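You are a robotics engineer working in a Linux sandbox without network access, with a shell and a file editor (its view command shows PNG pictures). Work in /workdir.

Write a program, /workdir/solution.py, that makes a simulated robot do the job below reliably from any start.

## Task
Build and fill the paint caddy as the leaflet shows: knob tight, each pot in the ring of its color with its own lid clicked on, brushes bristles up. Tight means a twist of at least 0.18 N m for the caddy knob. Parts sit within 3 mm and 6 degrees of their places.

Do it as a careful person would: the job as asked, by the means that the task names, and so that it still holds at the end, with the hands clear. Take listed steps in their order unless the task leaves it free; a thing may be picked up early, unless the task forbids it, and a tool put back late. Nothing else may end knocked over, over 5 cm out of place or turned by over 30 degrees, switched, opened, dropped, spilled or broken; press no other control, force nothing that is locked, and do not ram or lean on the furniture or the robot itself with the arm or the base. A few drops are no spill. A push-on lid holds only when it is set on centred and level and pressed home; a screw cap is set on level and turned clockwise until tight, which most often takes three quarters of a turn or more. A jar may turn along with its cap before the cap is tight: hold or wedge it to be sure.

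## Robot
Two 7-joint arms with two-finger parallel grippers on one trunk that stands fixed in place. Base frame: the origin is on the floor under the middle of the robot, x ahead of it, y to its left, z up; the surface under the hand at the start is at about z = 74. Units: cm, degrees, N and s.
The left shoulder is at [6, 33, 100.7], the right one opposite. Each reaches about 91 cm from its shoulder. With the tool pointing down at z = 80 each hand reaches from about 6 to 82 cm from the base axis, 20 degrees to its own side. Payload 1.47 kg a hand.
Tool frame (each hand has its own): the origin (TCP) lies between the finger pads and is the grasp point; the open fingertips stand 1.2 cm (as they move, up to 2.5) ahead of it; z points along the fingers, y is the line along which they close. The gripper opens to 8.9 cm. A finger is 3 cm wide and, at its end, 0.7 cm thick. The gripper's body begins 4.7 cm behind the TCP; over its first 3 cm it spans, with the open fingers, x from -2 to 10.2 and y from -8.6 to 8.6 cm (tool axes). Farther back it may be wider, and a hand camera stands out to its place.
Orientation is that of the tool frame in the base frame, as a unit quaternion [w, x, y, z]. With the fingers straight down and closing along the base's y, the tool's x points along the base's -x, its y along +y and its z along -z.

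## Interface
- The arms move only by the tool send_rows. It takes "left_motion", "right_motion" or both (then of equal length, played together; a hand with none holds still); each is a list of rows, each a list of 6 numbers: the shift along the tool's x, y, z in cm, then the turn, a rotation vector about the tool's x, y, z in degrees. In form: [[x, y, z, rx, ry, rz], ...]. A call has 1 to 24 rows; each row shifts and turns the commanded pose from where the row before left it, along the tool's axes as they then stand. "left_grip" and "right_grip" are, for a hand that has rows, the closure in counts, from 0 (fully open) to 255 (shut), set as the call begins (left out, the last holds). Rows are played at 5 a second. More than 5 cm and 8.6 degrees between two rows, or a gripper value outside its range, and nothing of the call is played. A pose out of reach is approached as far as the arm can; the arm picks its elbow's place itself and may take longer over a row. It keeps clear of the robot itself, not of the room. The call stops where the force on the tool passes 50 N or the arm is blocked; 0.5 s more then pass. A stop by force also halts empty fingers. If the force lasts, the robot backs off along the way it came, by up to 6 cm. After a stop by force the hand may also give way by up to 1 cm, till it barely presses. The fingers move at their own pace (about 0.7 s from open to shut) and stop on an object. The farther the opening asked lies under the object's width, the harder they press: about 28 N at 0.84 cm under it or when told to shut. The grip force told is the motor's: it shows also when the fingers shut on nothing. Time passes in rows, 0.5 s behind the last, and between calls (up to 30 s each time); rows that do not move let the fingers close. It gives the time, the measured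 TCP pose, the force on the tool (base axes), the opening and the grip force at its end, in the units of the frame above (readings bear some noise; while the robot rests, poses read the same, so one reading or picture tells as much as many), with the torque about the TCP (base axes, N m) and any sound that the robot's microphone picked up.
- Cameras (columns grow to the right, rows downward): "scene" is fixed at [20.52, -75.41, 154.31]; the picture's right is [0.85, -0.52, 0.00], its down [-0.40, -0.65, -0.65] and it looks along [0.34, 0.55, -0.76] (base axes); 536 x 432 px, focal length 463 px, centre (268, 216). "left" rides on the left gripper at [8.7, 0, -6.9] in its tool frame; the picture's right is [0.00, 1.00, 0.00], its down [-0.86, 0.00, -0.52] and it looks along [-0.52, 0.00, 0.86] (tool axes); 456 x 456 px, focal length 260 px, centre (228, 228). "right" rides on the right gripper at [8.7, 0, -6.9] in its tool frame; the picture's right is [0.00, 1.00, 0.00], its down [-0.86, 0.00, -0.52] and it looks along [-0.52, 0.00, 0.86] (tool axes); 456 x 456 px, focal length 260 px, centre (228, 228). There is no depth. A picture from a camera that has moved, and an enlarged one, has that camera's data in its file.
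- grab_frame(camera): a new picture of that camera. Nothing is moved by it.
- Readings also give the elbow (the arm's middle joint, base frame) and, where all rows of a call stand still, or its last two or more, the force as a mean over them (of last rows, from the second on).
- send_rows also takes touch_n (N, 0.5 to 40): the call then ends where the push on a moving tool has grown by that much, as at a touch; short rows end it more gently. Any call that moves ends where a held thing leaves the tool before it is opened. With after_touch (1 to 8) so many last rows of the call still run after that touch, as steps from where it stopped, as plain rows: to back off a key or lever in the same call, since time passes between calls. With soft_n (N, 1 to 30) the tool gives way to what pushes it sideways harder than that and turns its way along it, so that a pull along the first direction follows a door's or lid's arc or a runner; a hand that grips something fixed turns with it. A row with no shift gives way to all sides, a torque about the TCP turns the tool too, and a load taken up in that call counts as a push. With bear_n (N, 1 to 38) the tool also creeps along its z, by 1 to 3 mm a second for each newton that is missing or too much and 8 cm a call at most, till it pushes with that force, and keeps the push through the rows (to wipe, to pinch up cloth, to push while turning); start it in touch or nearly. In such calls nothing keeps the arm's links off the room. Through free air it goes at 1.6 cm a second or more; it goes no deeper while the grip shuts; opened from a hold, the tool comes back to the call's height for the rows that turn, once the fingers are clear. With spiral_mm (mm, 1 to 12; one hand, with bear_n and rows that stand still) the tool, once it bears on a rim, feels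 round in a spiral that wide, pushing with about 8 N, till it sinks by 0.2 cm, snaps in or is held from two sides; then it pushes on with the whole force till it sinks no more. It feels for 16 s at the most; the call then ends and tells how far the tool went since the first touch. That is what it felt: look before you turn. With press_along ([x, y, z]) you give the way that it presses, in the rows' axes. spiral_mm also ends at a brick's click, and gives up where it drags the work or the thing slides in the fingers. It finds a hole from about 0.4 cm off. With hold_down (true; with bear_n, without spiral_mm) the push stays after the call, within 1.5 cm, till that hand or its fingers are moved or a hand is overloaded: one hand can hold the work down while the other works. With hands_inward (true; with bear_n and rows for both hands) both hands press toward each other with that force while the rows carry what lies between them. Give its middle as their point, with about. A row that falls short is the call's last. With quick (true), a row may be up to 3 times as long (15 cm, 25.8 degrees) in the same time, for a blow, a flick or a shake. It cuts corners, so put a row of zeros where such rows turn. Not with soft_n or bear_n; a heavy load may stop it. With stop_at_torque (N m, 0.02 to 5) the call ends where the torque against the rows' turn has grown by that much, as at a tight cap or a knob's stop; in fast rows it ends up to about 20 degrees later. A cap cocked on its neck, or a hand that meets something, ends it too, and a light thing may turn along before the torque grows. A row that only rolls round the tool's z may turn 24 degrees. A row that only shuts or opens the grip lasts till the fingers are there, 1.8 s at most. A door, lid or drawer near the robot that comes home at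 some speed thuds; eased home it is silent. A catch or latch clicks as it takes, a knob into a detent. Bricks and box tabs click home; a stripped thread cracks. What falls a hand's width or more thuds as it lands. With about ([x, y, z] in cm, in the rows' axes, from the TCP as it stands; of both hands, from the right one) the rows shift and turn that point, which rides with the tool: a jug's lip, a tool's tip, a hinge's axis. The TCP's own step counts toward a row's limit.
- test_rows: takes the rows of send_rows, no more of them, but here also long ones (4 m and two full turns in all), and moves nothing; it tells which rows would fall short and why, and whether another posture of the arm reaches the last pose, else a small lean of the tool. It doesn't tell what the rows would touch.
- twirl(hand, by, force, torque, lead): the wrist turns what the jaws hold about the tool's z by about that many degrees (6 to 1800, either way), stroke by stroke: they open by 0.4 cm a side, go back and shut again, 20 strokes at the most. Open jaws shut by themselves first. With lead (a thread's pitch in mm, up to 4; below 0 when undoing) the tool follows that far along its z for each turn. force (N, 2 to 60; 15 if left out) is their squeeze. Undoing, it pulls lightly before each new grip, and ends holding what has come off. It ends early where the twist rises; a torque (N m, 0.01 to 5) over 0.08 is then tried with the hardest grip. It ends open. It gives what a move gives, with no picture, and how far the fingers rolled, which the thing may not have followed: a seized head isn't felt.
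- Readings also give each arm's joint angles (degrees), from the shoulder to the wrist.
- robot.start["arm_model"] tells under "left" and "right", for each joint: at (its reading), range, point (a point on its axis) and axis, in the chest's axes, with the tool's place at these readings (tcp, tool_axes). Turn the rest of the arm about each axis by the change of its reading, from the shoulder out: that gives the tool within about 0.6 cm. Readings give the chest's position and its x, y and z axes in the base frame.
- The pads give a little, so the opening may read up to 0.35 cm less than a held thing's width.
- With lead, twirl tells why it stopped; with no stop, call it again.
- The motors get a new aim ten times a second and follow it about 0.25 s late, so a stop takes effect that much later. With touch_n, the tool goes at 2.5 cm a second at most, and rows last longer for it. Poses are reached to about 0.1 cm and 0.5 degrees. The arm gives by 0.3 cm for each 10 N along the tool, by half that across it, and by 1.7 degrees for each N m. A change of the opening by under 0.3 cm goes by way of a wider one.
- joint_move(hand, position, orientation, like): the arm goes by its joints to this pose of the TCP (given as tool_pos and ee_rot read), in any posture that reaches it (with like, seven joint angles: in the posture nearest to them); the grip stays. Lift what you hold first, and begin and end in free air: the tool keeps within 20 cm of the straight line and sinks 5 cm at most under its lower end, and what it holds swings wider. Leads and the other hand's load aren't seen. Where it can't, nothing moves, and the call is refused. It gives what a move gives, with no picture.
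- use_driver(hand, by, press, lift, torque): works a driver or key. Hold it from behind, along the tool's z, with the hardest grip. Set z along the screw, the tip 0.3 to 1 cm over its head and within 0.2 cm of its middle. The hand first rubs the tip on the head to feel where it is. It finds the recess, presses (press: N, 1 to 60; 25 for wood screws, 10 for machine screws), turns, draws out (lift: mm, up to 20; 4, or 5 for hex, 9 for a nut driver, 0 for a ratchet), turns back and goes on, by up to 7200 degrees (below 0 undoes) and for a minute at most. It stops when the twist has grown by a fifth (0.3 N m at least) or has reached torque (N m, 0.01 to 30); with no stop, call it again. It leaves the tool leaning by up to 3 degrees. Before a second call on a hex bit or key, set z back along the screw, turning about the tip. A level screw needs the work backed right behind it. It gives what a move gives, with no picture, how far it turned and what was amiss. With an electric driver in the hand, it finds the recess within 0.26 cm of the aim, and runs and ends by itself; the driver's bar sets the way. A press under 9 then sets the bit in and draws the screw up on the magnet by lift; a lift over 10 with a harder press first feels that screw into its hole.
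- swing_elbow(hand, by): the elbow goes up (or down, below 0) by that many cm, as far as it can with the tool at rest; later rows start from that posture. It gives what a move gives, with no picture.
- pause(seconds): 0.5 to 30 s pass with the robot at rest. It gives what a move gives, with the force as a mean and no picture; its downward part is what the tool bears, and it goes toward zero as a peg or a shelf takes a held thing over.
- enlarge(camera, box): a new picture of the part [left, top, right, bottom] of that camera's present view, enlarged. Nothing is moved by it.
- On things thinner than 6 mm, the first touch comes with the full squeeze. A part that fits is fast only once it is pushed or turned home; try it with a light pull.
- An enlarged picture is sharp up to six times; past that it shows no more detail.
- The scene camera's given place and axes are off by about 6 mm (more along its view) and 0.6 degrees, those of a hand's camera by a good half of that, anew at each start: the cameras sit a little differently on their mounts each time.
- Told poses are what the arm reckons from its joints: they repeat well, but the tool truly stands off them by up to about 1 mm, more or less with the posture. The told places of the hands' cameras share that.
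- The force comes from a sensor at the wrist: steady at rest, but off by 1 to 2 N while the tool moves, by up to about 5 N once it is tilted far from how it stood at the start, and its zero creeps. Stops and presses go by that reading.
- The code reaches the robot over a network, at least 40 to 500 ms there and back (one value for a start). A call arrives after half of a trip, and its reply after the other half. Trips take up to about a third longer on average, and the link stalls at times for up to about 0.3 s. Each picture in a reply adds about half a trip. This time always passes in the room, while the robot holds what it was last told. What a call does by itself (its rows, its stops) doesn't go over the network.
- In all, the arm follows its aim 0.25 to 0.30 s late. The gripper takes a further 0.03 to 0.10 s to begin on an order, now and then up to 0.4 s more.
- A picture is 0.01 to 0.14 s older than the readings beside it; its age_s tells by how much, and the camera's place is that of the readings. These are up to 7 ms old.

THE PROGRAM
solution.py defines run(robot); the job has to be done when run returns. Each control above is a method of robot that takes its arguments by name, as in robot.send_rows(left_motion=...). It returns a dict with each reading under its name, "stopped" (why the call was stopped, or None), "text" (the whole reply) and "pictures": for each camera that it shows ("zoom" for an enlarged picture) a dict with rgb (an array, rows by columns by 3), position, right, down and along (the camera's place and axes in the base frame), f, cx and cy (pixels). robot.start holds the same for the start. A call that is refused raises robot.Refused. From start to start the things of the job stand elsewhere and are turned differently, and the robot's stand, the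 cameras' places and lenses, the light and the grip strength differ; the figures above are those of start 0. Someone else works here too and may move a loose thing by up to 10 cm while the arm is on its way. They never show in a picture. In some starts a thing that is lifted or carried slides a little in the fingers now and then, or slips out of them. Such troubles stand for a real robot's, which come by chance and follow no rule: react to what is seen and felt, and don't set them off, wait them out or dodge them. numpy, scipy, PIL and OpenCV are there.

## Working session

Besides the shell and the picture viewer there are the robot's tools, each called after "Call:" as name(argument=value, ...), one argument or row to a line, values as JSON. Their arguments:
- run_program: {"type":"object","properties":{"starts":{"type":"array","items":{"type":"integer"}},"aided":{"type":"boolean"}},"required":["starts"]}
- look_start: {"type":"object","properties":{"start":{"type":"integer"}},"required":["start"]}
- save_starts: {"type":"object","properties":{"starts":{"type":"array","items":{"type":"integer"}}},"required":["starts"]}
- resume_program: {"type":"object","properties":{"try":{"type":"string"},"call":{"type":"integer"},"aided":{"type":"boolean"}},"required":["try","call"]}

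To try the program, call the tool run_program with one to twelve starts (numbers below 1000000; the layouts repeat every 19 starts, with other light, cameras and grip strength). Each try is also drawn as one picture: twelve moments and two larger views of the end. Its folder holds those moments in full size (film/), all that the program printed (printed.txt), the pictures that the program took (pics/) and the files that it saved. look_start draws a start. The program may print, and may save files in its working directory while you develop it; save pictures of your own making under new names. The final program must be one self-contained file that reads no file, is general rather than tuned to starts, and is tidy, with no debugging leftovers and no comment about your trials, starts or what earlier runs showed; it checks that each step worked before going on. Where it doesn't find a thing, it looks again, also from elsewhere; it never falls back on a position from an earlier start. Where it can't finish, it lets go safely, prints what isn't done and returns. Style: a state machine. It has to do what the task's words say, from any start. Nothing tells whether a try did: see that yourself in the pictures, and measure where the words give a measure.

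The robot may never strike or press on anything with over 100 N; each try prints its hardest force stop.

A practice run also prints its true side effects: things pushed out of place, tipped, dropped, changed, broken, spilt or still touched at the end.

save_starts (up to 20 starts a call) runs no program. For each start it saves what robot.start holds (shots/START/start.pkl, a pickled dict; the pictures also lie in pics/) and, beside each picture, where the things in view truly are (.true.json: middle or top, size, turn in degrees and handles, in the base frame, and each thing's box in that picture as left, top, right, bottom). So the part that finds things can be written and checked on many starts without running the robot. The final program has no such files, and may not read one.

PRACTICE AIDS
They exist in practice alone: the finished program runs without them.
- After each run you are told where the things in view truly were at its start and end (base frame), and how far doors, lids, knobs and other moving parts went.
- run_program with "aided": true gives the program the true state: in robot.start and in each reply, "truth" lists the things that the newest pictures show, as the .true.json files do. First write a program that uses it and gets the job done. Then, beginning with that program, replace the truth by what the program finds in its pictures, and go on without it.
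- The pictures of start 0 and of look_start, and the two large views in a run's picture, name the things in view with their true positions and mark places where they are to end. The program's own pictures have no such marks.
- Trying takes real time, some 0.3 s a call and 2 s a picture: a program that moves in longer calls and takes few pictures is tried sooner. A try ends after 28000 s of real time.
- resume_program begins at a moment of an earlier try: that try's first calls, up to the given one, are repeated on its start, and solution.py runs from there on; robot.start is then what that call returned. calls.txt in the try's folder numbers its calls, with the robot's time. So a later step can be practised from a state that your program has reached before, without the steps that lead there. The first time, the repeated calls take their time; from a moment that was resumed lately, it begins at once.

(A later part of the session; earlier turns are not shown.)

```bash
cd /workdir && cat src/c_find.py
```

```text
# ------------------------------------------------------------------------------ finding things

BENCH = np.array([[22.0, -72.0], [104.0, 66.0]])        # the part of the table that is searched


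def field_of(view, cell):
    """Corner and size of the grid of table cells that a view can show."""
    rows, columns = view.rgb.shape[:2]
    corners = np.array(list(itertools.product((0, columns), (0, rows))))
    rays = np.column_stack([(corners - view.centre) / view.f, np.ones(4)]) @ view.camera[:3, :3].T
    falls = np.maximum(-rays[:, 2:], 0.5 * np.linalg.norm(rays[:, :2], axis=1, keepdims=True))
    feet = np.vstack([view.eye[:2] + rays[:, :2] * (view.eye[2] - TABLE) / falls, view.eye[:2]])
    low, high = np.clip(feet.min(0), *BENCH), np.clip(feet.max(0), *BENCH)
    return low, tuple(int(n) for n in np.maximum((high - low) / cell, 8))


def peaks(scores, least, distance, count):
    rows, columns = np.nonzero((scores >= least) & (scores == cv2.dilate(scores, np.ones((distance, distance)))))
    order = np.argsort(-scores[rows, columns])[:count]
    return list(zip(rows[order], columns[order]))


def spot(view, shape, count, cell=0.14):
    """Likely poses of a shape that stands on the table, by the circles of its face."""
    corner, size = field_of(view, cell)
    height = TABLE + shape.face
    edges = edge_field(cv2.GaussianBlur(view.plan(view.soft, height, corner, cell, size), (0, 0), 0.7), view.floor)
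    edges *= view.plan(view.free, height, corner, cell, size)[..., None]
    on_face = shape.points[:, 2] == shape.face
    half = int(shape.radius / cell) + 2
    yaws = np.arange(0, shape.period, np.degrees(3 * cell / shape.radius)) if 0 < shape.period < 360 else [0]
    scores = []
    for yaw in yaws:
        cells = np.round(shape.points[on_face] @ rot(Z * yaw).T / cell).astype(int) + half
        kernel = np.zeros((2 * half + 1, 2 * half + 1, 2), np.float32)
        directions = -doubled(shape.tangents[on_face] @ rot(Z * yaw).T)
        np.add.at(kernel, (cells[:, 1], cells[:, 0]), directions / on_face.sum())
        scores.append(sum(cv2.filter2D(edges[..., k], -1, kernel[..., k], borderType=cv2.BORDER_CONSTANT)
                          for k in (0, 1)))
    scores = np.array(scores)
    return [standing(*(corner + cell * np.array([column, row])), yaws[scores[:, row, column].argmax()])
            for row, column in peaks(scores.max(0), 0.27, 11, count)]


def circle(z, *radii):
    return np.array([radius * heading(a) + Z * z for radius in radii for a in range(0, 360, 20)])


class Look:
    """The colours on and round a shape that is laid over a picture."""

    def __init__(self, view, shape, frame, others=()):
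        self.view, self.frame, self.others = view, frame, [(shape, frame), *others]
        self.towards = bearing(apply(inverse(frame), view.eye))
        self.ground = view.tint(apply(standing(*frame[:2, 3]), circle(0.1, shape.radius + 1.2)), self.others)

    def at(self, *points, vivid=False):
        return self.view.tint(apply(self.frame, np.vstack(points)), self.others, vivid)

    def flank(self, z0, z1, radius):
        return np.array([radius * heading(self.towards + a) + Z * z
                         for a in (-30, 0, 30) for z in np.linspace(z0, z1, 5)])

    def brightness(self, tint):
        return tint.value / self.ground.value


def pot_colour(look):
    neck = look.at(circle(3.85, 1.6))
    white = neck.saturation < 0.35 and look.brightness(neck) > 1.05
    return look.at(circle(3.85, 0.5, 0.9), look.flank(0.5, 2.5, 1.85), vivid=True).paint if white else None


def lid_colour(look):
    middle, edge = look.at(circle(1.2, 0.4, 0.9)), look.at(circle(1.2, 1.7))
    even = abs(middle.value - edge.value) < 0.25 * edge.value and abs(middle.saturation - edge.saturation) < 0.2
    return look.at(circle(1.2, 0.9, 1.7), look.flank(0.3, 0.8, 2.1), vivid=True).paint if even else None


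def spacer_colour(look):
    top, bore = look.at(circle(5.25, 1.0)), look.at(circle(5.25, 0.35))
    grey = top.saturation < 0.3 and look.brightness(top) > 0.95 and bore.value < 0.55 * top.value
    return "grey" if grey and not look.at(look.flank(1, 4.5, 1.2), vivid=True).near(10, 50, 0.25) else None


def grip_colour(look):
    body = look.at(circle(4.05, 1.1), look.flank(0.6, 3.5, 1.4), vivid=True)
    dark = look.brightness(body) < 1.05 and look.brightness(look.at(circle(4.05, 0.35))) < 0.45
    return "brown" if dark and body.near(0, 50, 0.08) else None


def knob_colour(look):
    beside = look.at(circle(2.45, 1.8))
    bare = beside.paint != "yellow" and look.brightness(beside) < 1.3
    return "gold" if bare and look.at(circle(2.45, 0.5, 1.1), vivid=True).near(45, 13, 0.4) else None


def holder_colour(look):
    rings = look.at(*(circle(0.75, 0.95) + (x, y, 0) for x, y in SOCKETS))
    return "black" if rings.saturation < 0.4 and look.brightness(rings) < 0.85 else None


def bristles_up(view, frame, others):
    """Whether the upper end of a brush that stands in frame is other than its teal handle."""
    return not view.tint(apply(frame, np.outer(np.linspace(14.6, 16, 5), Z)), others).near(190, 18, 0.45)


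@dataclass(frozen=True, eq=False)
class Kind:
    """A sort of part. It is gripped across width, between its heights low and high.

    On its way onto the base its underside meets something at the heights in gates. It ends at seat,
    and counts as home when it is seen within slack of that height. Upside down it is gripped across
    the width and to the depth in under. It has its own colour up to the height painted.
    """
    name: str
    shape: Shape
    colour_of: object
    width: float
    low: float
    high: float
    gates: tuple
    seat: float
    slack: float
    under: tuple = None
    painted: float = np.inf

    @property
    def upturned(self):
        """How it is gripped when it stands on its head, with heights from what is then its underside."""
        width, depth = self.under
        return replace(self, width=width, low=self.shape.height - depth, high=self.shape.height)

    def is_home(self, offset, leeway=1.0):
        """Whether a part with this pose in the frame of its seat sits there."""
        return (np.hypot(*offset[:2, 3]) < 0.2 + self.slack * leeway and abs(offset[2, 3]) < self.slack * leeway
                and tilt_of(offset) < 3 + 2 * leeway)


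SPACERS = Kind("spacer", SPACER, spacer_colour, 2.3, 3.9, 5.2, (STUD_TOP, POST_TOP), DECK, 0.35)
HOLDERS = Kind("brush holder", HOLDER, holder_colour, 2.3, 0.9, 1.8, (STUD_TOP, POST_TOP), 7.0, 0.35, (6.15, 0.8))
GRIPS = Kind("carrying grip", GRIP, grip_colour, 2.7, 1.8, 4.0, (STUD_TOP, POST_TOP), 8.8, 0.35)
KNOBS = Kind("knob", KNOB, knob_colour, 3.0, 1.0, 2.4, (STUD_TOP,), 12.9, 0.3, (2.4, 0.85))
POTS = Kind("pot", POT, pot_colour, 3.6, 1.8, 3.0, (RING_TOP,), DECK, 0.3, (3.6, 1.6), 3.0)
LIDS = Kind("lid", LID, lid_colour, 4.1, 0.3, 1.05, (5.6,), 4.9, 0.2, (4.1, 0.75))
BRUSHES = Kind("brush", BRUSH, None, 1.25, 11.75, 14.2, (7.7, SOCKET_TOP), 1.85, 0.75, None, 11.0)
LOOSE_KINDS = (POTS, LIDS, HOLDERS, GRIPS, SPACERS, KNOBS)              # the least mistakable first


@dataclass
class Sighting:
    kind: Kind
    colour: str
    pose: np.ndarray
    weight: float


def sightings(view, kinds, fixtures):
    """The parts of these kinds that stand loose in the picture, clear of the fixtures."""
    found = []
    for kind in kinds:
        shape = kind.shape
        for frame in spot(view, shape, 3 if shape.period else 14):
            clear = clearance(frame[None, :3, 3], fixtures, 1) >= 0.5
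            if not clear or not kind.colour_of(Look(view, shape, frame, fixtures)):
                continue
            play = 0.4, 0.4, 0.2, 0, 0, 3 * bool(shape.period)
            match = refine([view], shape, frame, frame, play, fixtures, (3, 2))
            look = Look(view, shape, match.pose, fixtures)
            colour = look.ground.saturation < 0.33 and kind.colour_of(look)
            alone = all(apart(match.pose, s.pose) > 1.0 + s.kind.shape.radius for s in found)
            if match.support > 0.6 and match.seen > 0.5 and alone and colour:
                weight = (match.support - 0.5) * match.seen * view.scale(frame[:3, 3])
                found.append(Sighting(kind, colour, on_table(match.pose), weight))
    return found


def pooled(found):
    """The sightings with those of one thing merged, the weightiest first."""
    groups = []
    for sighting in sorted(found, key=lambda s: -s.weight):
        for group in groups:
            if group.kind is sighting.kind and group.colour == sighting.colour and apart(group.pose, sighting.pose) < 2:
                group.weight += sighting.weight
                break
        else:
            groups.append(sighting)
    return sorted(groups, key=lambda group: -group.weight)


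def on_table(frame):
    return standing(*frame[:2, 3], yaw_of(frame))


def find_rack(view):
    """The match of the wooden brush rack anywhere in the picture, or None."""
    rim = np.array([(x, y, RACK_TOP) for x in np.linspace(-10.4, 10.4, 9) for y in (-1.5, 1.5)])
    for frame in spot(view, RACK, 3, 0.25):
        match = locate(view, RACK, frame, (0.6, 0.4, 0, 0, 0, 3), (0.5, 0.5, 0.3, 0, 0, 3), frame)
        wood = [view.tint(apply(match.pose, points)).near(32, 14, 0.25) for points in np.split(rim, 3)]
        if match.support > 0.45 and match.seen > 0.7 and all(wood):
            return match
    return None


def ring_agreement(view, frame):
    """The share of the visible ring tops that has the colour that it should have."""
    points = np.vstack([circle(RING_TOP, 2.1) + (x, y, 0) for x, y in RINGS.values()])
    points, hues = apply(frame, points), np.repeat(list(HUES.values()), len(points) // len(RINGS))
    colours = cv2.cvtColor(lookup(view.rgb, view.project(points))[None].astype(np.float32) / 255, cv2.COLOR_RGB2HSV)[0]
    shown = view.shows(points)
    return (shown & (abs(wrap(colours[:, 0] - hues)) < 16) & (colours[:, 1] > 0.3)).sum() / max(shown.sum(), 60)


def find_base(view, riders=()):
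    """The match of the caddy's base anywhere in the picture, or None. riders are the parts on it."""
    for frame in spot(view, BASE, 3, 0.25):
        frame = max((standing(*frame[:2, 3], yaw) for yaw in range(0, 360, 4)), key=lambda f: ring_agreement(view, f))
        others = [(part.shape, frame @ part.place) for part in riders]
        match = locate(view, BASE, frame, (0.6, 0.6, 0, 0, 0, 8), (0.5, 0.5, 0.4, 0.4, 0.4, 3), others=others)
        if match.support > 0.5 and ring_agreement(view, match.pose) > 0.45:
            return match
    return None


def best_of(find, views):
    return max(filter(None, map(find, views)), key=lambda match: match.support * match.seen, default=None)


def find_leaflet(views, base):
    """The leaflet's pose, from its lower and side edges in several pictures."""
    offsets = itertools.product(np.arange(6, 36, 0.6), np.arange(-24, 24, 0.8), [0])
    places = np.array(list(offsets)) + (*base[:2, 3], TABLE)
    yaws = np.arange(-24, 25, 2)
    scores = np.zeros((len(yaws), len(places)))
    for view in views:
        edges = cv2.GaussianBlur(edge_field(view.soft, 2 * view.floor) * view.free[..., None], (0, 0), 2.0)
        for row, yaw in zip(scores, yaws):
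            points, tangents = LEAFLET.points[::2] @ rot(Z * yaw).T, LEAFLET.tangents[::2] @ rot(Z * yaw).T
            points = places[:, None] + points
            row += (lookup(edges, view.project(points)) * doubled(view.normals(points, tangents))).sum((1, 2))
    row, column = np.unravel_index(scores.argmax(), scores.shape)
    return standing(*places[column, :2], yaws[row])


def base_as_seen(view, base):
    """The base's match in the picture of a camera that may sit well off its told place."""
    spans, play = (2, 2, 0, 0, 0, 6), (1, 1, 1, 1, 1, 3)
    matches = [locate(view, BASE, shifted(base, Z * rise), spans, play) for rise in np.arange(-1.5, 2, 0.6)]
    for _ in range(2):
        matches = [refine([view], BASE, match.pose, match.pose, play) for match in matches]
    return max(matches, key=lambda match: match.support)


def mount_error_from(views, base):
    """How far a hand's camera sits off its told place, from its pictures of the base. None if they disagree."""
    matches = [(view, base_as_seen(view, base)) for view in views]
    seen = [(view.told, inverse(view.camera) @ match.pose) for view, match in matches if match.support > 0.55]
    if len(seen) < max(2, len(views)):
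        return None

    def misfit(guess):
        back, error = inverse(standing(*guess[6:])), pose(guess[:3], rot(guess[3:6]))
        rests = [back @ told @ error @ local for told, local in seen]
        return np.concatenate([np.r_[rest[:3, 3] / 0.05, turn_of(rest) / 0.12] for rest in rests]
                              + [guess[:6] / 0.35, [(guess[9] - TABLE) / 0.1]])

    best = least_squares(misfit, np.r_[np.zeros(6), base[:2, 3], yaw_of(base), TABLE])
    return best.x[:6] if best.cost < 60 else None


# ------------------------------------------------------------------- finding a part that fell

# hue, how far from it, saturation from and to, brightness from and to (against the picture's median)
WINDOWS = {**{colour: (hue, 38 if colour == "green" else 18, 0.4, 1, 0.2, 9) for colour, hue in HUES.items()},
           "teal": (190, 18, 0.45, 1, 0.2, 9), "gold": (46, 13, 0.35, 1, 0.2, 9), "brown": (10, 35, 0.1, 1, 0, 1.0),
           "black": (0, 181, 0, 0.4, 0, 0.8), "grey": (0, 181, 0, 0.3, 0.5, 9)}


def colour_map(view, colour):
    """1 where the picture may show a part of this colour, else 0."""
    hue, saturation, value = cv2.split(cv2.cvtColor(view.soft ** 2, cv2.COLOR_RGB2HSV))
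    value = value / np.median(value[view.free > 0])
    middle, within, palest, fullest, darkest, brightest = WINDOWS[colour]
    return ((abs(wrap(hue - middle)) < within) & (saturation >= palest) & (saturation <= fullest)
            & (value >= darkest) & (value <= brightest)).astype(np.float32)


def all_ways_up(shape):
    """Turns that cover every way in which the shape can lie."""
    step = np.degrees(0.9 / shape.size)
    tilts = spread(0, 90, step)
    for tilt in tilts if shape.reversible else np.r_[tilts, 90 + tilts[1:]]:
        for azimuth in spread(0, 360, step / max(np.sin(np.radians(tilt)), 0.01))[1:]:
            for spin in spread(0, shape.period, step)[1:] if shape.period else [0]:
                yield rot(Z * azimuth) @ rot(Y * tilt) @ rot(Z * spin)


def at_rest(shape, frame, eye):
    """The pose on the bare table (upright, on its side or on its head) that looks most like frame from eye."""
    tilt, ray = tilt_of(frame), apply(frame, shape.middle) - eye
    settled = (0, shape.lying, 180)[round(tilt / 90)]
    axes = rot(heading(bearing(frame[:3, 2]) + 90) * (settled - tilt)) @ frame[:3, :3]
    height = TABLE - ((shape.skin - shape.middle) @ axes[2]).min()
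    return pose(eye + ray * (height - eye[2]) / ray[2] - axes @ shape.middle, axes)


class Finder:
    """Finds a part that may lie in any way, within reach of a point, in pictures from several sides."""

    def __init__(self, views, kind, colour, others, around, reach):
        self.views, self.kind, self.shape, self.others = views, kind, kind.shape, others
        self.around, self.reach = np.array([*around[:2], TABLE]), reach
        self.maps = [colour_map(view, colour) for view in views]
        self.backdrops = [self.backdrop(view) for view in views]

    def backdrop(self, view):
        """The points on the edges of the other things, and how clearly each one shows."""
        edges = [edges_of(view, *other, [rest for rest in self.others if rest is not other])[:2]
                 for other in self.others]
        points, tangents = (np.vstack(column) for column in zip(*edges))
        return points, agreement(view, points, tangents) if len(points) else np.zeros(0)

    def middles(self, cell=0.4):
        """Points with the part's colour and with edges near by, and whether another thing may prop it there."""
        shape, ticks = self.shape, np.arange(-self.reach, self.reach, cell)
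        points = self.around + np.stack(np.meshgrid(ticks, ticks, np.arange(0.55, 11, cell)), -1).reshape(-1, 3)
        votes, scores = np.zeros(len(points)), np.zeros(len(points))
        for view, colours in zip(self.views, self.maps):
            blur = min(shape.radius, 2) * view.scale(self.around)
            edgy = cv2.GaussianBlur(np.linalg.norm(view.edges, axis=2) * colours, (0, 0), 0.6 * blur)
            merit = cv2.GaussianBlur(colours, (0, 0), 0.35 * blur) * np.minimum(edgy / 0.08, 1)
            shown = view.shows(points, self.others)
            votes += shown
            scores += shown * np.log(lookup(merit, view.project(points)) + 0.02)
        likely = (votes >= 2) & (scores > votes * np.log(0.3))
        points, scores = points[likely], scores[likely] / votes[likely]
        propped = np.any([gaps_to(points, *other) < shape.size for other in self.others], axis=0)
        kept = np.flatnonzero(propped | (points[:, 2] < TABLE + shape.size))
        kept = kept[np.argsort(-scores[kept])[:12000 if shape.size < 3 else 2500]]
        return points[kept], propped[kept]

    def guesses(self):
        """Rough poses that suit the edges, best first."""
        shape, (points, propped), guesses = self.shape, self.middles(), []
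        fields = [cv2.GaussianBlur(view.edges * view.free[..., None], (0, 0), 0.17 * view.scale(self.around))
                  for view in self.views]
        for axes in all_ways_up(shape):
            air = points[:, 2] + ((shape.skin - shape.middle) @ axes[2]).min() - TABLE
            places = points[(air > -0.3) & (propped | (air < 0.3))]
            if len(places):
                scores, centre = np.zeros(len(places)), np.median(places, axis=0)
                for view, field in zip(self.views, fields):
                    edge, tangents = shape.outline((view.eye - centre) @ axes + shape.middle)
                    stride = 1 + len(edge) // 45
                    edge, tangents = (edge[::stride] - shape.middle) @ axes.T, tangents[::stride] @ axes.T
                    found = lookup(field, view.project(places[:, None] + edge))
                    scores += np.einsum("kni,ni->k", found, doubled(view.normals(centre + edge, tangents))) / len(edge)
                guesses += [(scores[k], pose(places[k] - axes @ shape.middle, axes)) for k in np.argsort(-scores)[:3]]
        distinct = []
        for _, frame in sorted(guesses, key=lambda guess: -guess[0]):
            if len(distinct) < 40 and all(np.linalg.norm(frame[:3, 3] - other[:3, 3]) > 0.9 for other in distinct):
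                distinct.append(frame)
        return distinct

    def colour_share(self, frame):
        """The share of the part's coloured body that has its colour in the pictures."""
        shape, painted = self.shape, self.kind.painted
        flesh = apply(frame, shape.skin[shape.skin[:, 2] < painted] * (0.8, 0.8, 0.9) + 0.1 * shape.middle)
        others = [(Shape(shape.solids[shape.solids[:, 2] > painted]), frame), *self.others]
        values = np.concatenate([lookup(colours, view.project(flesh))[view.shows(flesh, others)]
                                 for view, colours in zip(self.views, self.maps)])
        return values.sum() / max(len(values), 30)

    def seen_through(self, frame):
        """How clearly the edges of other things show where the part would hide them."""
        back = inverse(frame)
        values = np.concatenate([clearness[self.shape.hides(apply(back, points), apply(back, view.eye), -0.2)]
                                 for view, (points, clearness) in zip(self.views, self.backdrops)])
        return values.sum() / max(len(values), 40)

    def right_side_out(self, frame):
        """How well a lid's sides agree with the pictures: the open one is darker inside its rim."""
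        agreed, weight = 0.01, 0.02
        for view in self.views:
            eye = apply(inverse(frame), view.eye)
            rim, inside = (apply(frame, circle(LID.height * (eye[2] > 0), radius)) for radius in (1.87, 1.5))
            shown = view.shows(rim, self.others) & view.shows(inside, self.others)
            if shown.sum() > 5:
                light = [lookup(view.soft, view.project(ring[shown])).max(1) for ring in (rim, inside)]
                facing = (eye[2] / np.linalg.norm(eye)) ** 2
                agreed += facing * ((np.median(light[0] / light[1]) > 1.08) == (eye[2] < 0))
                weight += facing
        return agreed / weight

    def merit(self, match, doubt=0.0):
        """How much speaks for a match; 0 if it cannot be the part."""
        shape, frame = self.shape, match.pose
        twin = any(other is shape and np.linalg.norm(apply(place, shape.middle) - apply(frame, shape.middle)) < 1
                   for other, place in self.others)
        share = 0.0 if match.support < 0.45 or match.seen < 0.3 or twin else self.colour_share(frame)
        if share < 0.35 or self.seen_through(frame) > 0.7:
            return 0.0
        sides = 0.3 + 0.7 * self.right_side_out(frame) if self.kind is LIDS else 1.0
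        return (match.support - doubt - 0.3) * np.sqrt(match.seen * share) * sides

    def slid(self, frame):
        """The pose, shifted along its axis to where the part's colour shows best."""
        steps = sorted(spread(-self.shape.height / 4, self.shape.height / 4, 0.6), key=abs)
        return max((frame @ pose(Z * step) for step in (0, *steps)), key=lambda slid: round(self.colour_share(slid), 1))

    def fit(self, frame, shift, rise, sway):
        play = shift, shift, rise, sway, sway, 12 * bool(self.shape.period or tilt_of(frame) % 180 > 1)
        pivot = pose(apply(frame, self.shape.middle))
        return refine(self.views, self.shape, frame, pivot, play, self.others, (7, 5, 3, 2, 2))

    def best(self, berths, hunches):
        """The part's likeliest pose, or None. It sits in a berth, rests on the table or leans on something."""
        shape, eye = self.shape, np.mean([view.eye for view in self.views], axis=0)
        hunches = sorted(hunches, key=lambda frame: -support(self.views, shape, frame, self.others).support)[:6]
        free = [self.fit(frame, 0.5, 0.5, 12) for frame in hunches + self.guesses()]
        free = sorted(free, key=self.merit, reverse=True)[:8]
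        flipped = [self.slid(match.pose @ shape.flip) for match in free[:4]]
        laid = [pose(apply(match.pose, shape.middle), rot(Z * yaw) @ rot(Y * shape.lying)) @ pose(-shape.middle)
                for match in free[:2] for yaw in range(0, 360, 20) if self.kind is KNOBS]
        free += [self.fit(frame, 0.5, 0.5, 12) for frame in flipped + laid]
        options = [(-0.03, self.fit(frame, 0.1, 0.05, 1)) for frame in berths]
        for match in free:
            skin, resting = apply(match.pose, shape.skin), at_rest(shape, match.pose, eye)
            if clearance(skin, self.others, 1) < 0.6 and skin[:, 2].min() > TABLE - 0.4:
                options.append((0.04, match))
            if clearance(apply(resting, shape.skin), self.others, 1) > -0.4:
                options.append((0.0, self.fit(resting, 0.5, 0.05, 3 * (45 < tilt_of(resting) < 135))))
        doubt, match = max(options, key=lambda option: self.merit(option[1], option[0]))
        return match.pose if self.merit(match, doubt) > 0.13 else None
```

```bash
cd /workdir && cat src/g_job.py
```

```text
# ------------------------------------------------------------------------------------- the job

class State(Enum):
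    SURVEY = auto()         # look over the table
    CALIBRATE = auto()      # find how the hand cameras sit, then the parts
    CHOOSE = auto()         # plan the leaflet's next step
    SEARCH = auto()         # look for a part whose place is not known
    FIND_BASE = auto()      # look for the base after it was moved
    APPROACH = auto()       # go over the part and see that it is still there
    RAKE = auto()           # draw a part out of a spot where it cannot be gripped
    GRASP = auto()
    UNSCREW = auto()        # take off a knob that did not go on properly
    LIFT = auto()           # raise the part and see how it is held
    OFFER = auto()          # hold out a part that was on its head to the other hand
    TAKE_OVER = auto()
    CARRY = auto()
    ALIGN = auto()          # measure the held part and its seat, and line them up
    INSERT = auto()
    TIGHTEN = auto()
    RELEASE = auto()
    CHECK = auto()          # see that the part sits in its place
    PRESS = auto()          # push home a lid that did not click
    INSPECT = auto()        # look at the finished caddy from three sides
    RECOVER = auto()        # free the hand after a step that did not work
    FINISH = auto()


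# x, y and yaw of the left hand as it looks over the table; the right hand's are mirrored
STATIONS = ((45, 31, 0), (68, 31, 0), (56, 9, 0))
MORE_STATIONS = ((36, 14, 0), (52, 46, 0), (66, 16, -35), (62, 40, 40))
TILES = [np.array([x, y, TABLE]) for x in (42, 66) for y in (-42, -16, 10, 36)]
HIGH = 21.0                             # a height over the table that clears the caddy and the brushes
KNOB_TURNS = ((1800, 0.25), (900, 0.25), (900, 0.25), (900, 0.2))       # angles and torques (N m) to try
NUDGES = (0.0, -0.06, -0.17, 0.17)      # how far a part is set off its seat, towards the camera, at each attempt
MOST_SETBACKS, MOST_SETBACKS_A_PART, MOST_ATTEMPTS, MOST_STEPS = 30, 8, 24, 900


class Job:
    def __init__(self, robot):
        self.robot, self.bench = robot, Bench()
        self.hands = [Hand(robot, "left"), Hand(robot, "right")]
        self.survey_views = {hand: [] for hand in self.hands}
        self.hand, self.plan, self.part, self.holding = self.hands[0], None, None, False
        self.jolted = False             # the held part has just met something
        self.retries = self.setbacks = self.inspections = 0
        self.faults = []

    def run(self, state=State.SURVEY):
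        for _ in range(MOST_STEPS):
            try:
                state = getattr(self, state.name.lower())()
            except (Trouble, self.robot.Refused) as trouble:
                state = self.setback(trouble)
            if state is State.FINISH:
                break
        self.finish()

    def retry(self, state, trouble):
        """Goes back to a state, unless that has been done too often in a row."""
        self.retries += 1
        if self.retries >= len(NUDGES):
            raise Trouble(trouble)
        return state

    def setback(self, trouble):
        print(f"Trouble: {trouble}")
        self.setbacks, self.retries = self.setbacks + 1, 0
        if self.part:
            self.part.setbacks += (trouble.goal if isinstance(trouble, NoWay) else self.hand.tool,)
        if self.setbacks > MOST_SETBACKS or self.part and len(self.part.setbacks) > MOST_SETBACKS_A_PART:
            self.faults.append(str(trouble))
            return State.FINISH
        return State.FIND_BASE if isinstance(trouble, BaseMoved) else State.RECOVER

    # ---- moving

    def load(self):
        """Points on the held part, in the tool's frame."""
        if self.holding and self.hand is self.plan.hand:
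            return apply(inverse(self.plan.grasp), self.part.shape.skin)
        return np.zeros((0, 3))

    def at_level(self, tool, level, opening):
        """The pose, raised or lowered till the lowest point of the hand and its load is at level."""
        lowest = apply(tool, np.vstack([gripper_skin(round(opening, 1)), self.load()]))[:, 2].min()
        return self.hand.drawn_in(shifted(tool, Z * (level - lowest)))

    def rise_to(self, level):
        goal = self.at_level(self.hand.tool, level, self.hand.opening)
        if goal[2, 3] > self.hand.tool[2, 3]:
            self.hand.move(goal)

    def travel(self, goal, opening=None):
        """Takes the hand, with the part that it holds, to goal by a way that is clear."""
        hand = self.hand
        hand.raise_elbow()
        legs = hand.route(hand.tool, goal, max(opening or 0, hand.opening), self.bench.obstacles(), self.load())
        if legs is None and opening is not None and opening < hand.opening:
            hand.set_jaws(opening)
            legs = hand.route(hand.tool, goal, opening, self.bench.obstacles())
        if legs is None:
            raise NoWay(hand, goal)
        up, over, down = legs
        hand.move(*up, up[-1], *over, over[-1], *down, opening=opening)
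        hand.raise_elbow()

    def other(self, hand):
        return next(other for other in self.hands if other is not hand)

    def park(self, hand):
        self.hand = hand
        hand.swing_out()
        if not hand.is_at(hand.home, 3, 15):
            self.travel(hand.home)
        if hand.elbow_swing > 35 or hand.wrist_flipped:
            hand.unwind(hand.home)

    def take_turn(self, hand):
        """Gets the other hand out of this one's way."""
        self.park(self.other(hand))
        self.hand = hand
        if hand.elbow_swing > 50 or hand.wrist_flipped:
            self.park(hand)

    def views_round(self, centre, radius, aside=0.0):
        """Goes to three sides of a point, and yields a picture from each. aside makes them more slanting."""
        hand = self.hand
        for roll, lean in ((-110, 0), (0, 20), (110, 0)):
            axes = attitude(bearing(centre - hand.shoulder) + roll * hand.side, lean)
            for level in TABLE + HIGH + np.arange(0, 13, 4):
                goal = self.at_level(pose(centre + axes @ (aside, 0, -6), axes), level, hand.opening)
                body = np.vstack([hand.body(goal, FULL_OPENING), apply(goal, self.load())])
                if hand.strain(goal) < np.inf and clearance(body, self.bench.obstacles(), 2) > 1.5:
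                    self.travel(goal, None if self.holding else FULL_OPENING)
                    yield hand.look(centre + np.vstack([circle(0, radius), circle(3, radius)]))
                    break

    def grip(self):
        """The tool's pose that grips the part where it is now, as nearly as can be in the planned way."""
        frames = [self.part.pose @ turn for turn in self.part.shape.symmetries]
        return min(frames, key=lambda frame: angle_between(frame, self.plan.start)) @ self.plan.grasp

    def has_room(self, tool, opening):
        return clearance(self.hand.body(tool, opening), self.bench.obstacles(self.part), 1) > 0.1

    def tool_at(self, height):
        """The tool's pose that has the held part over its target, its underside at this height."""
        target = self.plan.target
        up = target[:3, 2] if self.plan.carrier else Z
        return shifted(target, up * (height - self.plan.seat)) @ self.plan.grasp

    # ---- measuring

    def holds(self):
        return self.plan.hand.opening > 0.5 * self.part.width

    def sight(self, view, span):
        """Measures where the part is, within span of where it was. It is lost if it is not there."""
        part = self.part
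        turn = 12 if part.fallen else 9 * bool(part.shape.period)
        sway = 1.0 * (part.fallen or part.kind is BRUSHES)
        pivot = pose(apply(part.pose, Z * (part.shape.height / 2 if part.fallen else part.kind.high)))
        match = locate(view, part.shape, part.pose, (span, span, 0, 0, 0, turn), (0.5, 0.5, 0.07, sway, sway, turn / 3),
                       pivot, self.bench.obstacles(part))
        if match.support < 0.5 or match.seen < 0.3:
            part.lose(part.pose, part.fallen)
        elif part.fallen:
            self.bench.settle(part, match.pose)
        else:
            part.put(standing(*apply(match.pose, Z * part.kind.high)[:2], yaw_of(match.pose), part.pose[2, 3]))
        if part.carrier is self.bench.rack:
            self.bench.holes = [part.place if apart(hole, part.place) < 2.5 else hole for hole in self.bench.holes]
        return part.place is not None

    def measure_base(self, view=None):
        base = self.bench.base
        view, others = view or self.hand.look(base.bounds()), self.bench.obstacles(base)
        if self.holding:
            others.append((self.part.shape, view.tool @ inverse(self.plan.grasp)))
        spans, play = (0.8, 0.8, 0, 0, 0, 3), (0.5, 0.5, 0.07, 0.1, 0.1, 2)
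        match = locate(view, BASE, on_table(base.pose), spans, play, others=others)
        if match.support < 0.5:
            raise BaseMoved("the base is not where it was")
        base.place = match.pose

    def measure_hold(self, first=False):
        """Measures how the held part lies between the fingers, and tells whether it was seen.

        One picture tells little about depth, so a slide or a swing is believed only if it fits clearly better.
        """
        shape, kind, others = self.part.shape, self.part.kind, self.bench.obstacles()
        view = self.hand.look(Thing(shape, self.hand.tool @ inverse(self.plan.grasp)).bounds(0.7))
        frame = view.tool @ inverse(self.plan.grasp)
        pivot = pose(apply(view.tool, Z * (fingertip(self.part.width) - 0.7)), attitude(bearing(view.tool[:3, 1]) + 90))
        slender, jolted, self.jolted = kind is BRUSHES, self.jolted, False
        aside, sway = (0.1, 1.0 * first) if slender else (0.3, 0.0)
        spans, play = (0, 0, 0.4, 0, 0, 0), (aside, 0.1, 0.3, 0.3, sway, 0)
        options = [(0.0, locate(view, shape, frame, spans, play, pivot, others))]
        if not first:
            options.append((-0.03, support([view], shape, frame, others)))
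        for doubt, shift, swing in ((0.05, 1.6, 0), (0.07, 0.6, 9), (0.1, 1.6, 40)):
            if max(match.support for _, match in options) < 0.85:
                spans, play = (shift, 0, shift, 0, swing, 0), (0.3, 0.1, 0.3, 0.3, 3 * bool(swing), 0)
                doubt = (doubt + 0.03 * slender) * (0.4 if jolted else 1)
                options.append((doubt, locate(view, shape, frame, spans, play, pivot, others)))
        match = likeliest(options)
        if match.support > 0.45:
            self.plan.grasp = inverse(match.pose) @ view.tool
        return match.support > 0.45

    def seat_match(self, view, part):
        """A part on the base laid over a picture, with its pose given in the frame of its seat."""
        pivot, others = part.pose @ pose(Z * part.shape.height / 2), self.bench.obstacles(part)
        turn = 2 * bool(part.shape.period)
        down, raised = (locate(view, part.shape, part.pose, (0.2, 0.2, rise, 0, 0, 0), (*play, turn), pivot, others)
                        for rise, play in ((0, (0.1, 0.1, 0.05, 0.5, 0.5)), (0.9, (0.05, 0.05, 0.5, 2, 2))))
        match = likeliest([(0.0, down), (0.15 if part.kind is BRUSHES else 0.05, raised)])
        return replace(match, pose=inverse(part.pose) @ match.pose)

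    # ---- states: finding things

    def survey(self):
        for self.hand in self.hands:
            self.hand.rise(self.hand.home[2, 3] - self.hand.tool[2, 3])
            self.hand.unwind(self.hand.home)
            self.hand.gains = self.hand.gains * white_balance(self.hand.look())
        for stations in (STATIONS, MORE_STATIONS):
            for self.hand, views in self.survey_views.items():
                for x, y, yaw in stations:
                    position = x, BENCH[:, 1].mean() + y * self.hand.side, 109
                    self.hand.move(pose(position, attitude(yaw * self.hand.side, 20)))
                    views += self.hand.scan()
                self.hand.move(self.hand.home)
            views = [view for views in self.survey_views.values() for view in views]
            found = best_of(find_base, views), best_of(find_rack, views)
            if all(found):
                self.bench.base.place, self.bench.rack.place = (on_table(match.pose) for match in found)
                self.bench.leaflet.place = find_leaflet(views, self.bench.base.pose)
                return State.CALIBRATE
        self.faults.append("the base or the brush rack is not found")
        return State.FINISH

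    def calibrate(self):
        base = self.bench.base
        for hand in self.hands:
            if not hand.calibrated:
                self.take_turn(hand)
                error = mount_error_from(list(self.views_round(base.pose[:3, 3], BASE.radius + 1.5)), base.pose)
                if error is None:
                    raise BaseMoved(f"the {hand.name} camera does not see the base where it was")
                hand.mount_error = error
                self.measure_base()
                hand.calibrated = True
            for view in self.survey_views[hand]:
                view.remount(hand.mount_error)
        self.bench.note([view for views in self.survey_views.values() for view in views])
        return State.CHOOSE

    def search(self):
        part, bench = self.part, self.bench
        near = bench.base.pose[:3, 3] if part.last_seen is None else part.last_seen
        part.fallen = part.fallen or part.attempts > 4
        for centre in [near, *sorted(TILES, key=lambda tile: np.linalg.norm(tile - near))]:
            self.take_turn(min(self.hands, key=lambda h: np.linalg.norm(h.shoulder - centre) - 8 * (h is self.hand)))
            views = []
            for view in self.views_round(centre, 16):
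                views.append(view)
                bench.note([view])
                if part.place is not None:
                    return State.CHOOSE
            if part.kind is BRUSHES:
                bench.follow_rack(views)
            frame = bench.trace(part, views, centre, 16)
            if frame is not None:
                middle = apply(frame, part.shape.middle)
                views += self.views_round(middle - 1.5 * Z, part.shape.size + 3, 8.0)
                frame = bench.trace(part, views, middle, 3, [frame])
            if frame is not None:
                bench.settle(part, frame)
                return State.CHOOSE
        self.faults.append(f"the {part} is not found")
        return State.FINISH

    def find_base(self):
        base = self.bench.base
        self.rise_to(TABLE + HIGH)
        for centre in [base.pose[:3, 3], *sorted(TILES, key=lambda tile: apart(pose(tile), base.pose))[:3]]:
            for view in self.views_round(centre, BASE.radius + 11):
                match = find_base(view, self.bench.seated())
                if match:
                    base.place = on_table(match.pose)
                    return State.CARRY if self.holding else State.CHOOSE
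        raise Trouble("the base is not found")

    # ---- states: moving a part

    def choose(self):
        bench, missing = self.bench, self.bench.missing()
        if bench.base.place is None:
            return State.SURVEY
        if not all(hand.calibrated for hand in self.hands):
            return State.CALIBRATE
        if not missing:
            return State.INSPECT
        self.part = next((part for part in missing if part.place is None), missing[0])
        state = State.SEARCH
        if self.part.place is not None:
            state, self.plan = self.next_move([part for part in missing if part.kind is self.part.kind])
            self.part = self.plan.part
        self.part.attempts += 1
        if self.part.attempts > MOST_ATTEMPTS:
            self.faults.append(f"the {self.part} cannot be got into its place")
            return State.FINISH
        return state

    def next_move(self, parts):
        """The state that begins a move of one of these parts, or makes way for one, and the plan for it."""
        plan = next_plan(self.bench, self.hands, parts) or clearing_plan(self.bench, self.hands, self.part)
        if plan:
            return State.APPROACH, plan
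        plan = Planner(self.bench, self.hands, self.part).raking()
        if plan:
            return State.RAKE, plan
        self.part.lose(self.part.pose, self.part.fallen)
        raise Trouble(f"no hand can get at the {self.part}")

    def rake(self):
        hand, plan = self.plan.hand, self.plan
        on_top, way = plan.start @ plan.grasp, plan.place[:3, 3] - plan.start[:3, 3]
        self.take_turn(hand)
        self.travel(shifted(on_top, Z * 1.5), 0.0)
        self.part.lose(plan.place)
        if hand.feel([shifted(on_top, Z * gap) for gap in np.arange(1.4, -0.9, -0.12)], 3):
            hand.feel([shifted(hand.tool, share * way - 0.2 * Z) for share in np.linspace(0, 1, 20)], 14)
        self.rise_to(TABLE + HIGH)
        return State.CHOOSE

    def approach(self):
        part, planned = self.part, self.plan.start @ self.plan.grasp
        self.take_turn(self.plan.hand)
        self.travel(self.at_level(planned, max(part.top, TABLE + CRUISE) + 1.5, part.gape), part.gape)
        view = self.hand.look()
        self.bench.note([view])
        if self.sight(view, 2.0) and self.has_room(self.grip(), part.gape) and close(self.grip(), planned, 1, 12):
            return State.GRASP
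        return self.retry(State.CHOOSE, f"the {part} is not where it was seen")

    def grasp(self):
        hand, part = self.hand, self.part
        hand.move(self.at_level(self.grip(), part.top + 1.2, hand.opening))
        if not self.sight(hand.look(part.bounds(1.5)), 0.8):
            return State.CHOOSE
        grip, opening = self.grip(), hand.opening
        on_stud = part.kind is KNOBS and apart(part.pose, self.bench.base.pose) < 0.5 and part.top > TABLE + STUD_TOP
        hand.move(self.at_level(grip, part.top + 1.2, opening))
        part.lose(part.pose, part.fallen)
        if not hand.reach(shifted(grip, Z * min(hand.tool[2, 3] - grip[2, 3], 3.0)), grip):
            raise Trouble(f"the fingers met something on their way down to the {part}")
        hand.set_jaws(0)
        if abs(hand.opening - part.width) > 0.4:
            hand.set_jaws(opening)
            raise Trouble(f"the fingers did not close on the {part}")
        self.holding, self.retries = True, 0
        return State.UNSCREW if on_stud else State.LIFT

    def unscrew(self):
        for _ in range(3):
            self.hand.twirl(-1800)
            if self.hand.opening < KNOBS.width + 0.1:
                self.hand.rise(2.5)
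                self.hand.untwist()
                return State.LIFT
        self.holding = False
        self.hand.untwist()
        raise Trouble("the knob does not come off")

    def lift(self):
        lowest = apply(self.hand.tool, self.load())[:, 2].min()
        self.rise_to(max(lowest + 2.5, TABLE + (CRUISE if self.part.kind is BRUSHES else 0)))
        if not self.holds():
            raise Trouble(f"the {self.part} has slipped out")
        self.measure_hold(first=True)
        return State.OFFER if self.plan.place is None else State.CARRY

    def meeting(self):
        cost, giving, taking = Planner(self.bench, self.hands, self.part).meeting(self.plan.hand, self.plan.grasp)
        if cost == np.inf:
            raise Trouble(f"the {self.part} cannot be handed over as it is held")
        return giving, taking

    def offer(self):
        self.travel(hanging(self.meeting()[0]))
        if not self.holds() or not self.measure_hold():
            raise Trouble(f"the {self.part} is not seen in the hand")
        giving = self.meeting()[0]
        self.hand.swing_in(giving)
        self.hand.move(giving)
        return State.TAKE_OVER

    def take_over(self):
        part, giver, taking = self.part, self.hand, self.meeting()[1]
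        taker = self.hand = self.other(giver)
        gape = part.kind.width + 2 * WIDE_GAP
        self.travel(hanging(taking), gape)
        taker.swing_in(taking)
        if not taker.reach(taking @ pose(-Z * 3.5), taking):
            raise Trouble(f"the fingers met something on their way to the {part}")
        taker.set_jaws(0)
        if abs(taker.opening - part.kind.width) > 0.4:
            taker.set_jaws(gape)
            raise Trouble(f"the fingers did not close on the {part}")
        giver.set_jaws(part.gape + 1)
        part.on_head = False
        self.plan = Plan(0.0, part, taker, plain_grasp(part.kind), None, self.bench.seats(part)[0], self.bench.base)
        self.park(giver)
        self.hand = taker
        taker.swing_out()
        return State.LIFT

    def carry(self):
        if self.plan.final:
            _, seat = Planner(self.bench, self.hands, self.part).on_base(self.hand, self.plan.grasp)
            if seat is None:
                raise Trouble(f"the {self.part} cannot be put in as it is held")
            self.plan.place = seat
        self.travel(self.tool_at(self.plan.gates[0] + 2.5))
        return State.ALIGN

    def align(self):
        hand, plan, kind = self.hand, self.plan, self.part.kind
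        for gap in (2.5, 0.9) if plan.carrier else (2.5,):
            if not hand.is_at(self.tool_at(plan.gates[0] + gap), 0.5, 2):
                hand.move(self.tool_at(plan.gates[0] + gap))
            before = plan.grasp
            if not self.holds() or not self.measure_hold() and plan.final:
                raise Trouble(f"the {self.part} is not seen in the hand")
            if not close(before, plan.grasp, 0.5, 5):
                return self.retry(State.CARRY, f"the {self.part} keeps sliding in the fingers")
            if plan.final:
                self.measure_base()
                if not self.has_room(self.tool_at(release_height(kind, plan.grasp)), kind.width + NARROW_GAP):
                    return self.retry(State.CARRY, f"the hand has no room to put the {self.part} in")
        if plan.final and kind is KNOBS:
            slip = inverse(plain_grasp(KNOBS)) @ plan.grasp
            if np.hypot(*slip[:2, 3]) > 0.2 or abs(slip[2, 3]) > 0.5 or tilt_of(slip) > 3:
                raise Trouble("the knob sits askew in the fingers")
        return State.INSERT

    def insert(self):
        hand, plan, kind = self.hand, self.plan, self.part.kind
        snaps, screws = plan.final and kind is LIDS, plan.final and kind is KNOBS
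        end = release_height(kind, plan.grasp) if plan.final else plan.seat
        bottom = end if end > plan.seat else plan.seat - (0.6 if snaps or not plan.carrier else 0.3)
        heights = [plan.gates[0] + 0.9]
        while heights[-1] > bottom:
            near = any(-0.5 < heights[-1] - level < 0.75 for level in (*plan.gates, plan.seat))
            heights.append(max(heights[-1] - (0.12 if near else 0.45), bottom))
        nudge = NUDGES[self.retries] * heading(bearing(hand.tool[:3, 1]) + 90)
        way = [shifted(self.tool_at(height), nudge) for height in heights]
        hand.move(way[0])
        hand.heard = ""
        hand.feel(way[1:], 11 if snaps else 6 if kind.gates[0] == STUD_TOP and plan.final else 4)
        if not self.holds():
            raise Trouble(f"the {self.part} has slipped out")
        leeway = 0.3 if snaps else 0.55 if plan.carrier else 1.2
        enough = STUD_TOP + 0.1 * (self.retries - 1) if screws else end + leeway
        if hand.tool[2, 3] < self.tool_at(enough)[2, 3] or snaps and "snap" in hand.heard:
            self.part.fast = snaps and "snap" in hand.heard
            return State.TIGHTEN if screws else State.RELEASE
        self.jolted = True
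        self.rise_to(TABLE + plan.gates[0] + 2.5)
        return self.retry(State.ALIGN, f"the {self.part} does not go into its place")

    def tighten(self):
        stopped = next(filter(None, (self.hand.twirl(by, torque=torque) for by, torque in KNOB_TURNS)), "")
        self.holding, self.part.fast = False, "torque asked" in stopped
        self.hand.untwist()
        if not self.part.fast:
            self.part.lose(self.plan.target)
            raise Trouble("the knob does not get tight")
        return State.RELEASE

    def release(self):
        hand, part = self.hand, self.part
        if hand.opening < part.width + NARROW_GAP:
            hand.set_jaws(part.width + NARROW_GAP)
        part.place, part.carrier, part.fallen = self.plan.place, self.plan.carrier, tilt_of(self.plan.target) > 45
        self.holding, self.retries = False, 0
        self.rise_to(max(part.top, TABLE + self.plan.gates[0]) + 2.0)
        if self.plan.carrier is None and (part.fallen or part.setbacks):
            part.lose(part.pose)
        return State.CHECK if self.plan.final else State.CHOOSE

    # ---- states: making sure

    def check(self):
        part = self.part
        try:
            self.measure_base()
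        except BaseMoved:
            part.lose(part.pose)
            raise
        view = self.hand.look(part.bounds(1.0))
        match = self.seat_match(view, part)
        seen = match.support > 0.4
        if part.kind is BRUSHES:
            seen = seen and bristles_up(view, part.pose @ match.pose, self.bench.obstacles(part))
        if part.kind is LIDS and not part.fast:
            if seen and LIDS.is_home(shifted(match.pose, -Z * match.pose[2, 3]), 1.5):
                return State.PRESS
        elif seen and part.kind.is_home(match.pose):
            return State.CHOOSE
        part.lose(part.pose)
        raise Trouble(f"the {part} is not seen in its place")

    def press(self):
        hand, part = self.hand, self.part
        hand.set_jaws(0)
        on_lid = pressing(apply(part.pose, Z * LID.height), hand.tool[:3, :3])
        hand.move(shifted(on_lid, Z * 1.2))
        hand.heard = ""
        pressed = hand.feel([shifted(on_lid, Z * gap) for gap in np.arange(1.1, -1.3, -0.11)], 16)
        part.fast = pressed or "snap" in hand.heard
        hand.move(shifted(on_lid, Z * 2.5), opening=part.gape)
        return self.retry(State.CHECK, f"the {part} cannot be pressed home")

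    def inspect(self):
        self.part, self.inspections = None, self.inspections + 1
        verdicts = {part: [] for part in self.bench.seated() if part.kind in (KNOBS, LIDS, BRUSHES)}
        for view in self.views_round(self.bench.base.pose[:3, 3], BASE.radius + 1.5):
            self.measure_base(view)
            for part, verdict in verdicts.items():
                match = self.seat_match(view, part)
                if match.seen > 0.25:
                    verdict.append(match.support > 0.45 and part.kind.is_home(match.pose, 1.5))
        amiss = [part for part, verdict in verdicts.items()
                 if verdict and not any(verdict) or not (part.fast or part.kind is BRUSHES)]
        for part in amiss:
            part.lose(part.pose)
        return State.CHOOSE if amiss and self.inspections < 3 else State.FINISH

    def recover(self):
        if self.holding and self.hand is not self.plan.hand:
            self.park(self.hand)
            self.hand = self.plan.hand
        hand, part = self.hand, self.part
        hand.send([hand.STILL] * 3)
        last_held = self.holding and hand.tool @ inverse(self.plan.grasp)
        hand.swing_out()
        if self.holding and self.holds():
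            plan = Planner(self.bench, self.hands, part).set_aside(hand, self.plan.grasp)
            if plan is None:
                raise Trouble(f"there is no place to put the {part} down")
            self.plan = plan
            return State.CARRY
        if self.holding:
            self.holding = False
            part.lose(last_held)
        self.rise_to(TABLE + HIGH)
        return State.CHOOSE

    def let_go(self):
        """Sets a part that is still held straight down."""
        if self.holding:
            hand = self.hand = self.plan.hand
            hand.swing_out()
            hand.feel([shifted(hand.tool, -Z * depth) for depth in np.arange(0.3, hand.tool[2, 3] - TABLE, 0.3)], 5)
            hand.set_jaws(self.part.gape)
            self.holding = False
            self.rise_to(TABLE + HIGH)

    def finish(self):
        for step in (self.let_go, partial(self.park, self.hand), partial(self.park, self.other(self.hand))):
            try:
                step()
            except (Trouble, self.robot.Refused) as trouble:
                self.faults.append(str(trouble))
        if self.bench.missing():
            self.faults.append("not in place: " + ", ".join(map(str, self.bench.missing())))
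        print("Not done: " + "; ".join(self.faults) if self.faults else "The caddy is built and filled.")


def run(robot):
    Job(robot).run()
```

```bash
cd /workdir && cut -c1-220 runs/032_start166/calls.txt | sed -n 1,140p
```

```text
1 1.8 s send_rows
2 5.9 s joint_move
3 6.3 s grab_frame
4 8.5 s send_rows
5 12.6 s joint_move
6 13.0 s grab_frame
7 16.0 s send_rows
8 16.5 s grab_frame
9 17.1 s enlarge
10 17.8 s enlarge
11 21.0 s send_rows
12 21.4 s grab_frame
13 22.1 s enlarge
14 22.9 s enlarge
15 26.2 s send_rows
16 26.6 s grab_frame
17 27.2 s enlarge
18 27.9 s enlarge
19 32.2 s send_rows
20 34.6 s send_rows
21 35.1 s grab_frame
22 35.7 s enlarge
23 36.3 s enlarge
24 39.5 s send_rows
25 39.9 s grab_frame
26 40.5 s enlarge
27 41.3 s enlarge
28 44.8 s send_rows
29 45.1 s grab_frame
30 45.8 s enlarge
31 46.5 s enlarge
32 50.7 s send_rows
33 64.6 s swing_elbow
34 70.5 s send_rows
35 74.1 s send_rows
36 74.5 s enlarge
37 80.6 s send_rows
38 81.7 s send_rows
39 82.1 s enlarge
40 88.1 s send_rows
41 89.4 s send_rows
42 90.9 s swing_elbow
43 91.3 s enlarge
44 92.8 s enlarge
45 98.8 s send_rows
46 101.3 s send_rows
47 103.0 s swing_elbow
48 108.8 s send_rows
49 113.0 s send_rows
50 113.5 s enlarge
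51 119.5 s send_rows
52 120.6 s send_rows
53 121.1 s enlarge
54 127.1 s send_rows
55 128.2 s send_rows
56 128.7 s enlarge
57 130.2 s enlarge
58 143.9 s send_rows
59 145.9 s send_rows
60 147.2 s swing_elbow
61 153.0 s send_rows
62 155.8 s send_rows
63 156.3 s grab_frame
64 158.7 s send_rows
65 159.1 s enlarge
66 160.9 s send_rows
67 163.2 s send_rows
68 164.5 s send_rows
69 166.1 s send_rows
70 166.6 s enlarge
71 170.6 s send_rows
72 172.1 s send_rows
73 173.5 s swing_elbow
74 178.5 s send_rows
75 179.8 s swing_elbow
76 180.2 s enlarge
77 182.1 s swing_elbow
78 188.0 s send_rows
79 189.1 s send_rows
80 189.6 s enlarge
81 196.0 s send_rows
82 197.2 s send_rows
83 197.6 s enlarge
84 211.7 s send_rows
85 216.3 s send_rows
86 216.7 s enlarge
87 222.7 s send_rows
88 223.1 s enlarge
89 229.1 s send_rows
90 229.5 s enlarge
91 242.1 s send_rows
92 244.4 s send_rows
93 245.8 s swing_elbow
94 246.4 s grab_frame
95 248.9 s send_rows
96 249.3 s enlarge
97 251.2 s send_rows
98 253.8 s send_rows
99 255.2 s send_rows
100 256.7 s send_rows
101 257.2 s enlarge
102 259.2 s swing_elbow
103 265.0 s send_rows
104 267.5 s send_rows
105 269.0 s send_rows
106 270.7 s send_rows
107 276.5 s send_rows
108 281.4 s send_rows
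109 281.8 s enlarge
110 288.4 s send_rows
111 289.6 s send_rows
112 290.1 s enlarge
113 296.6 s send_rows
114 297.9 s send_rows
115 298.3 s enlarge
116 312.6 s send_rows
117 317.4 s send_rows
118 318.6 s swing_elbow
119 319.0 s enlarge
120 321.2 s swing_elbow
121 326.9 s send_rows
122 328.1 s send_rows
123 328.5 s enlarge
124 335.1 s send_rows
125 336.2 s send_rows
126 336.6 s enlarge
127 350.3 s send_rows
128 352.2 s send_rows
129 353.6 s swing_elbow
130 354.9 s swing_elbow
131 360.7 s send_rows
132 363.7 s send_rows
133 364.2 s enlarge
134 370.9 s send_rows
135 372.0 s send_rows
136 373.3 s swing_elbow
137 373.7 s enlarge
138 375.7 s swing_elbow
139 381.5 s send_rows
140 382.7 s send_rows
```

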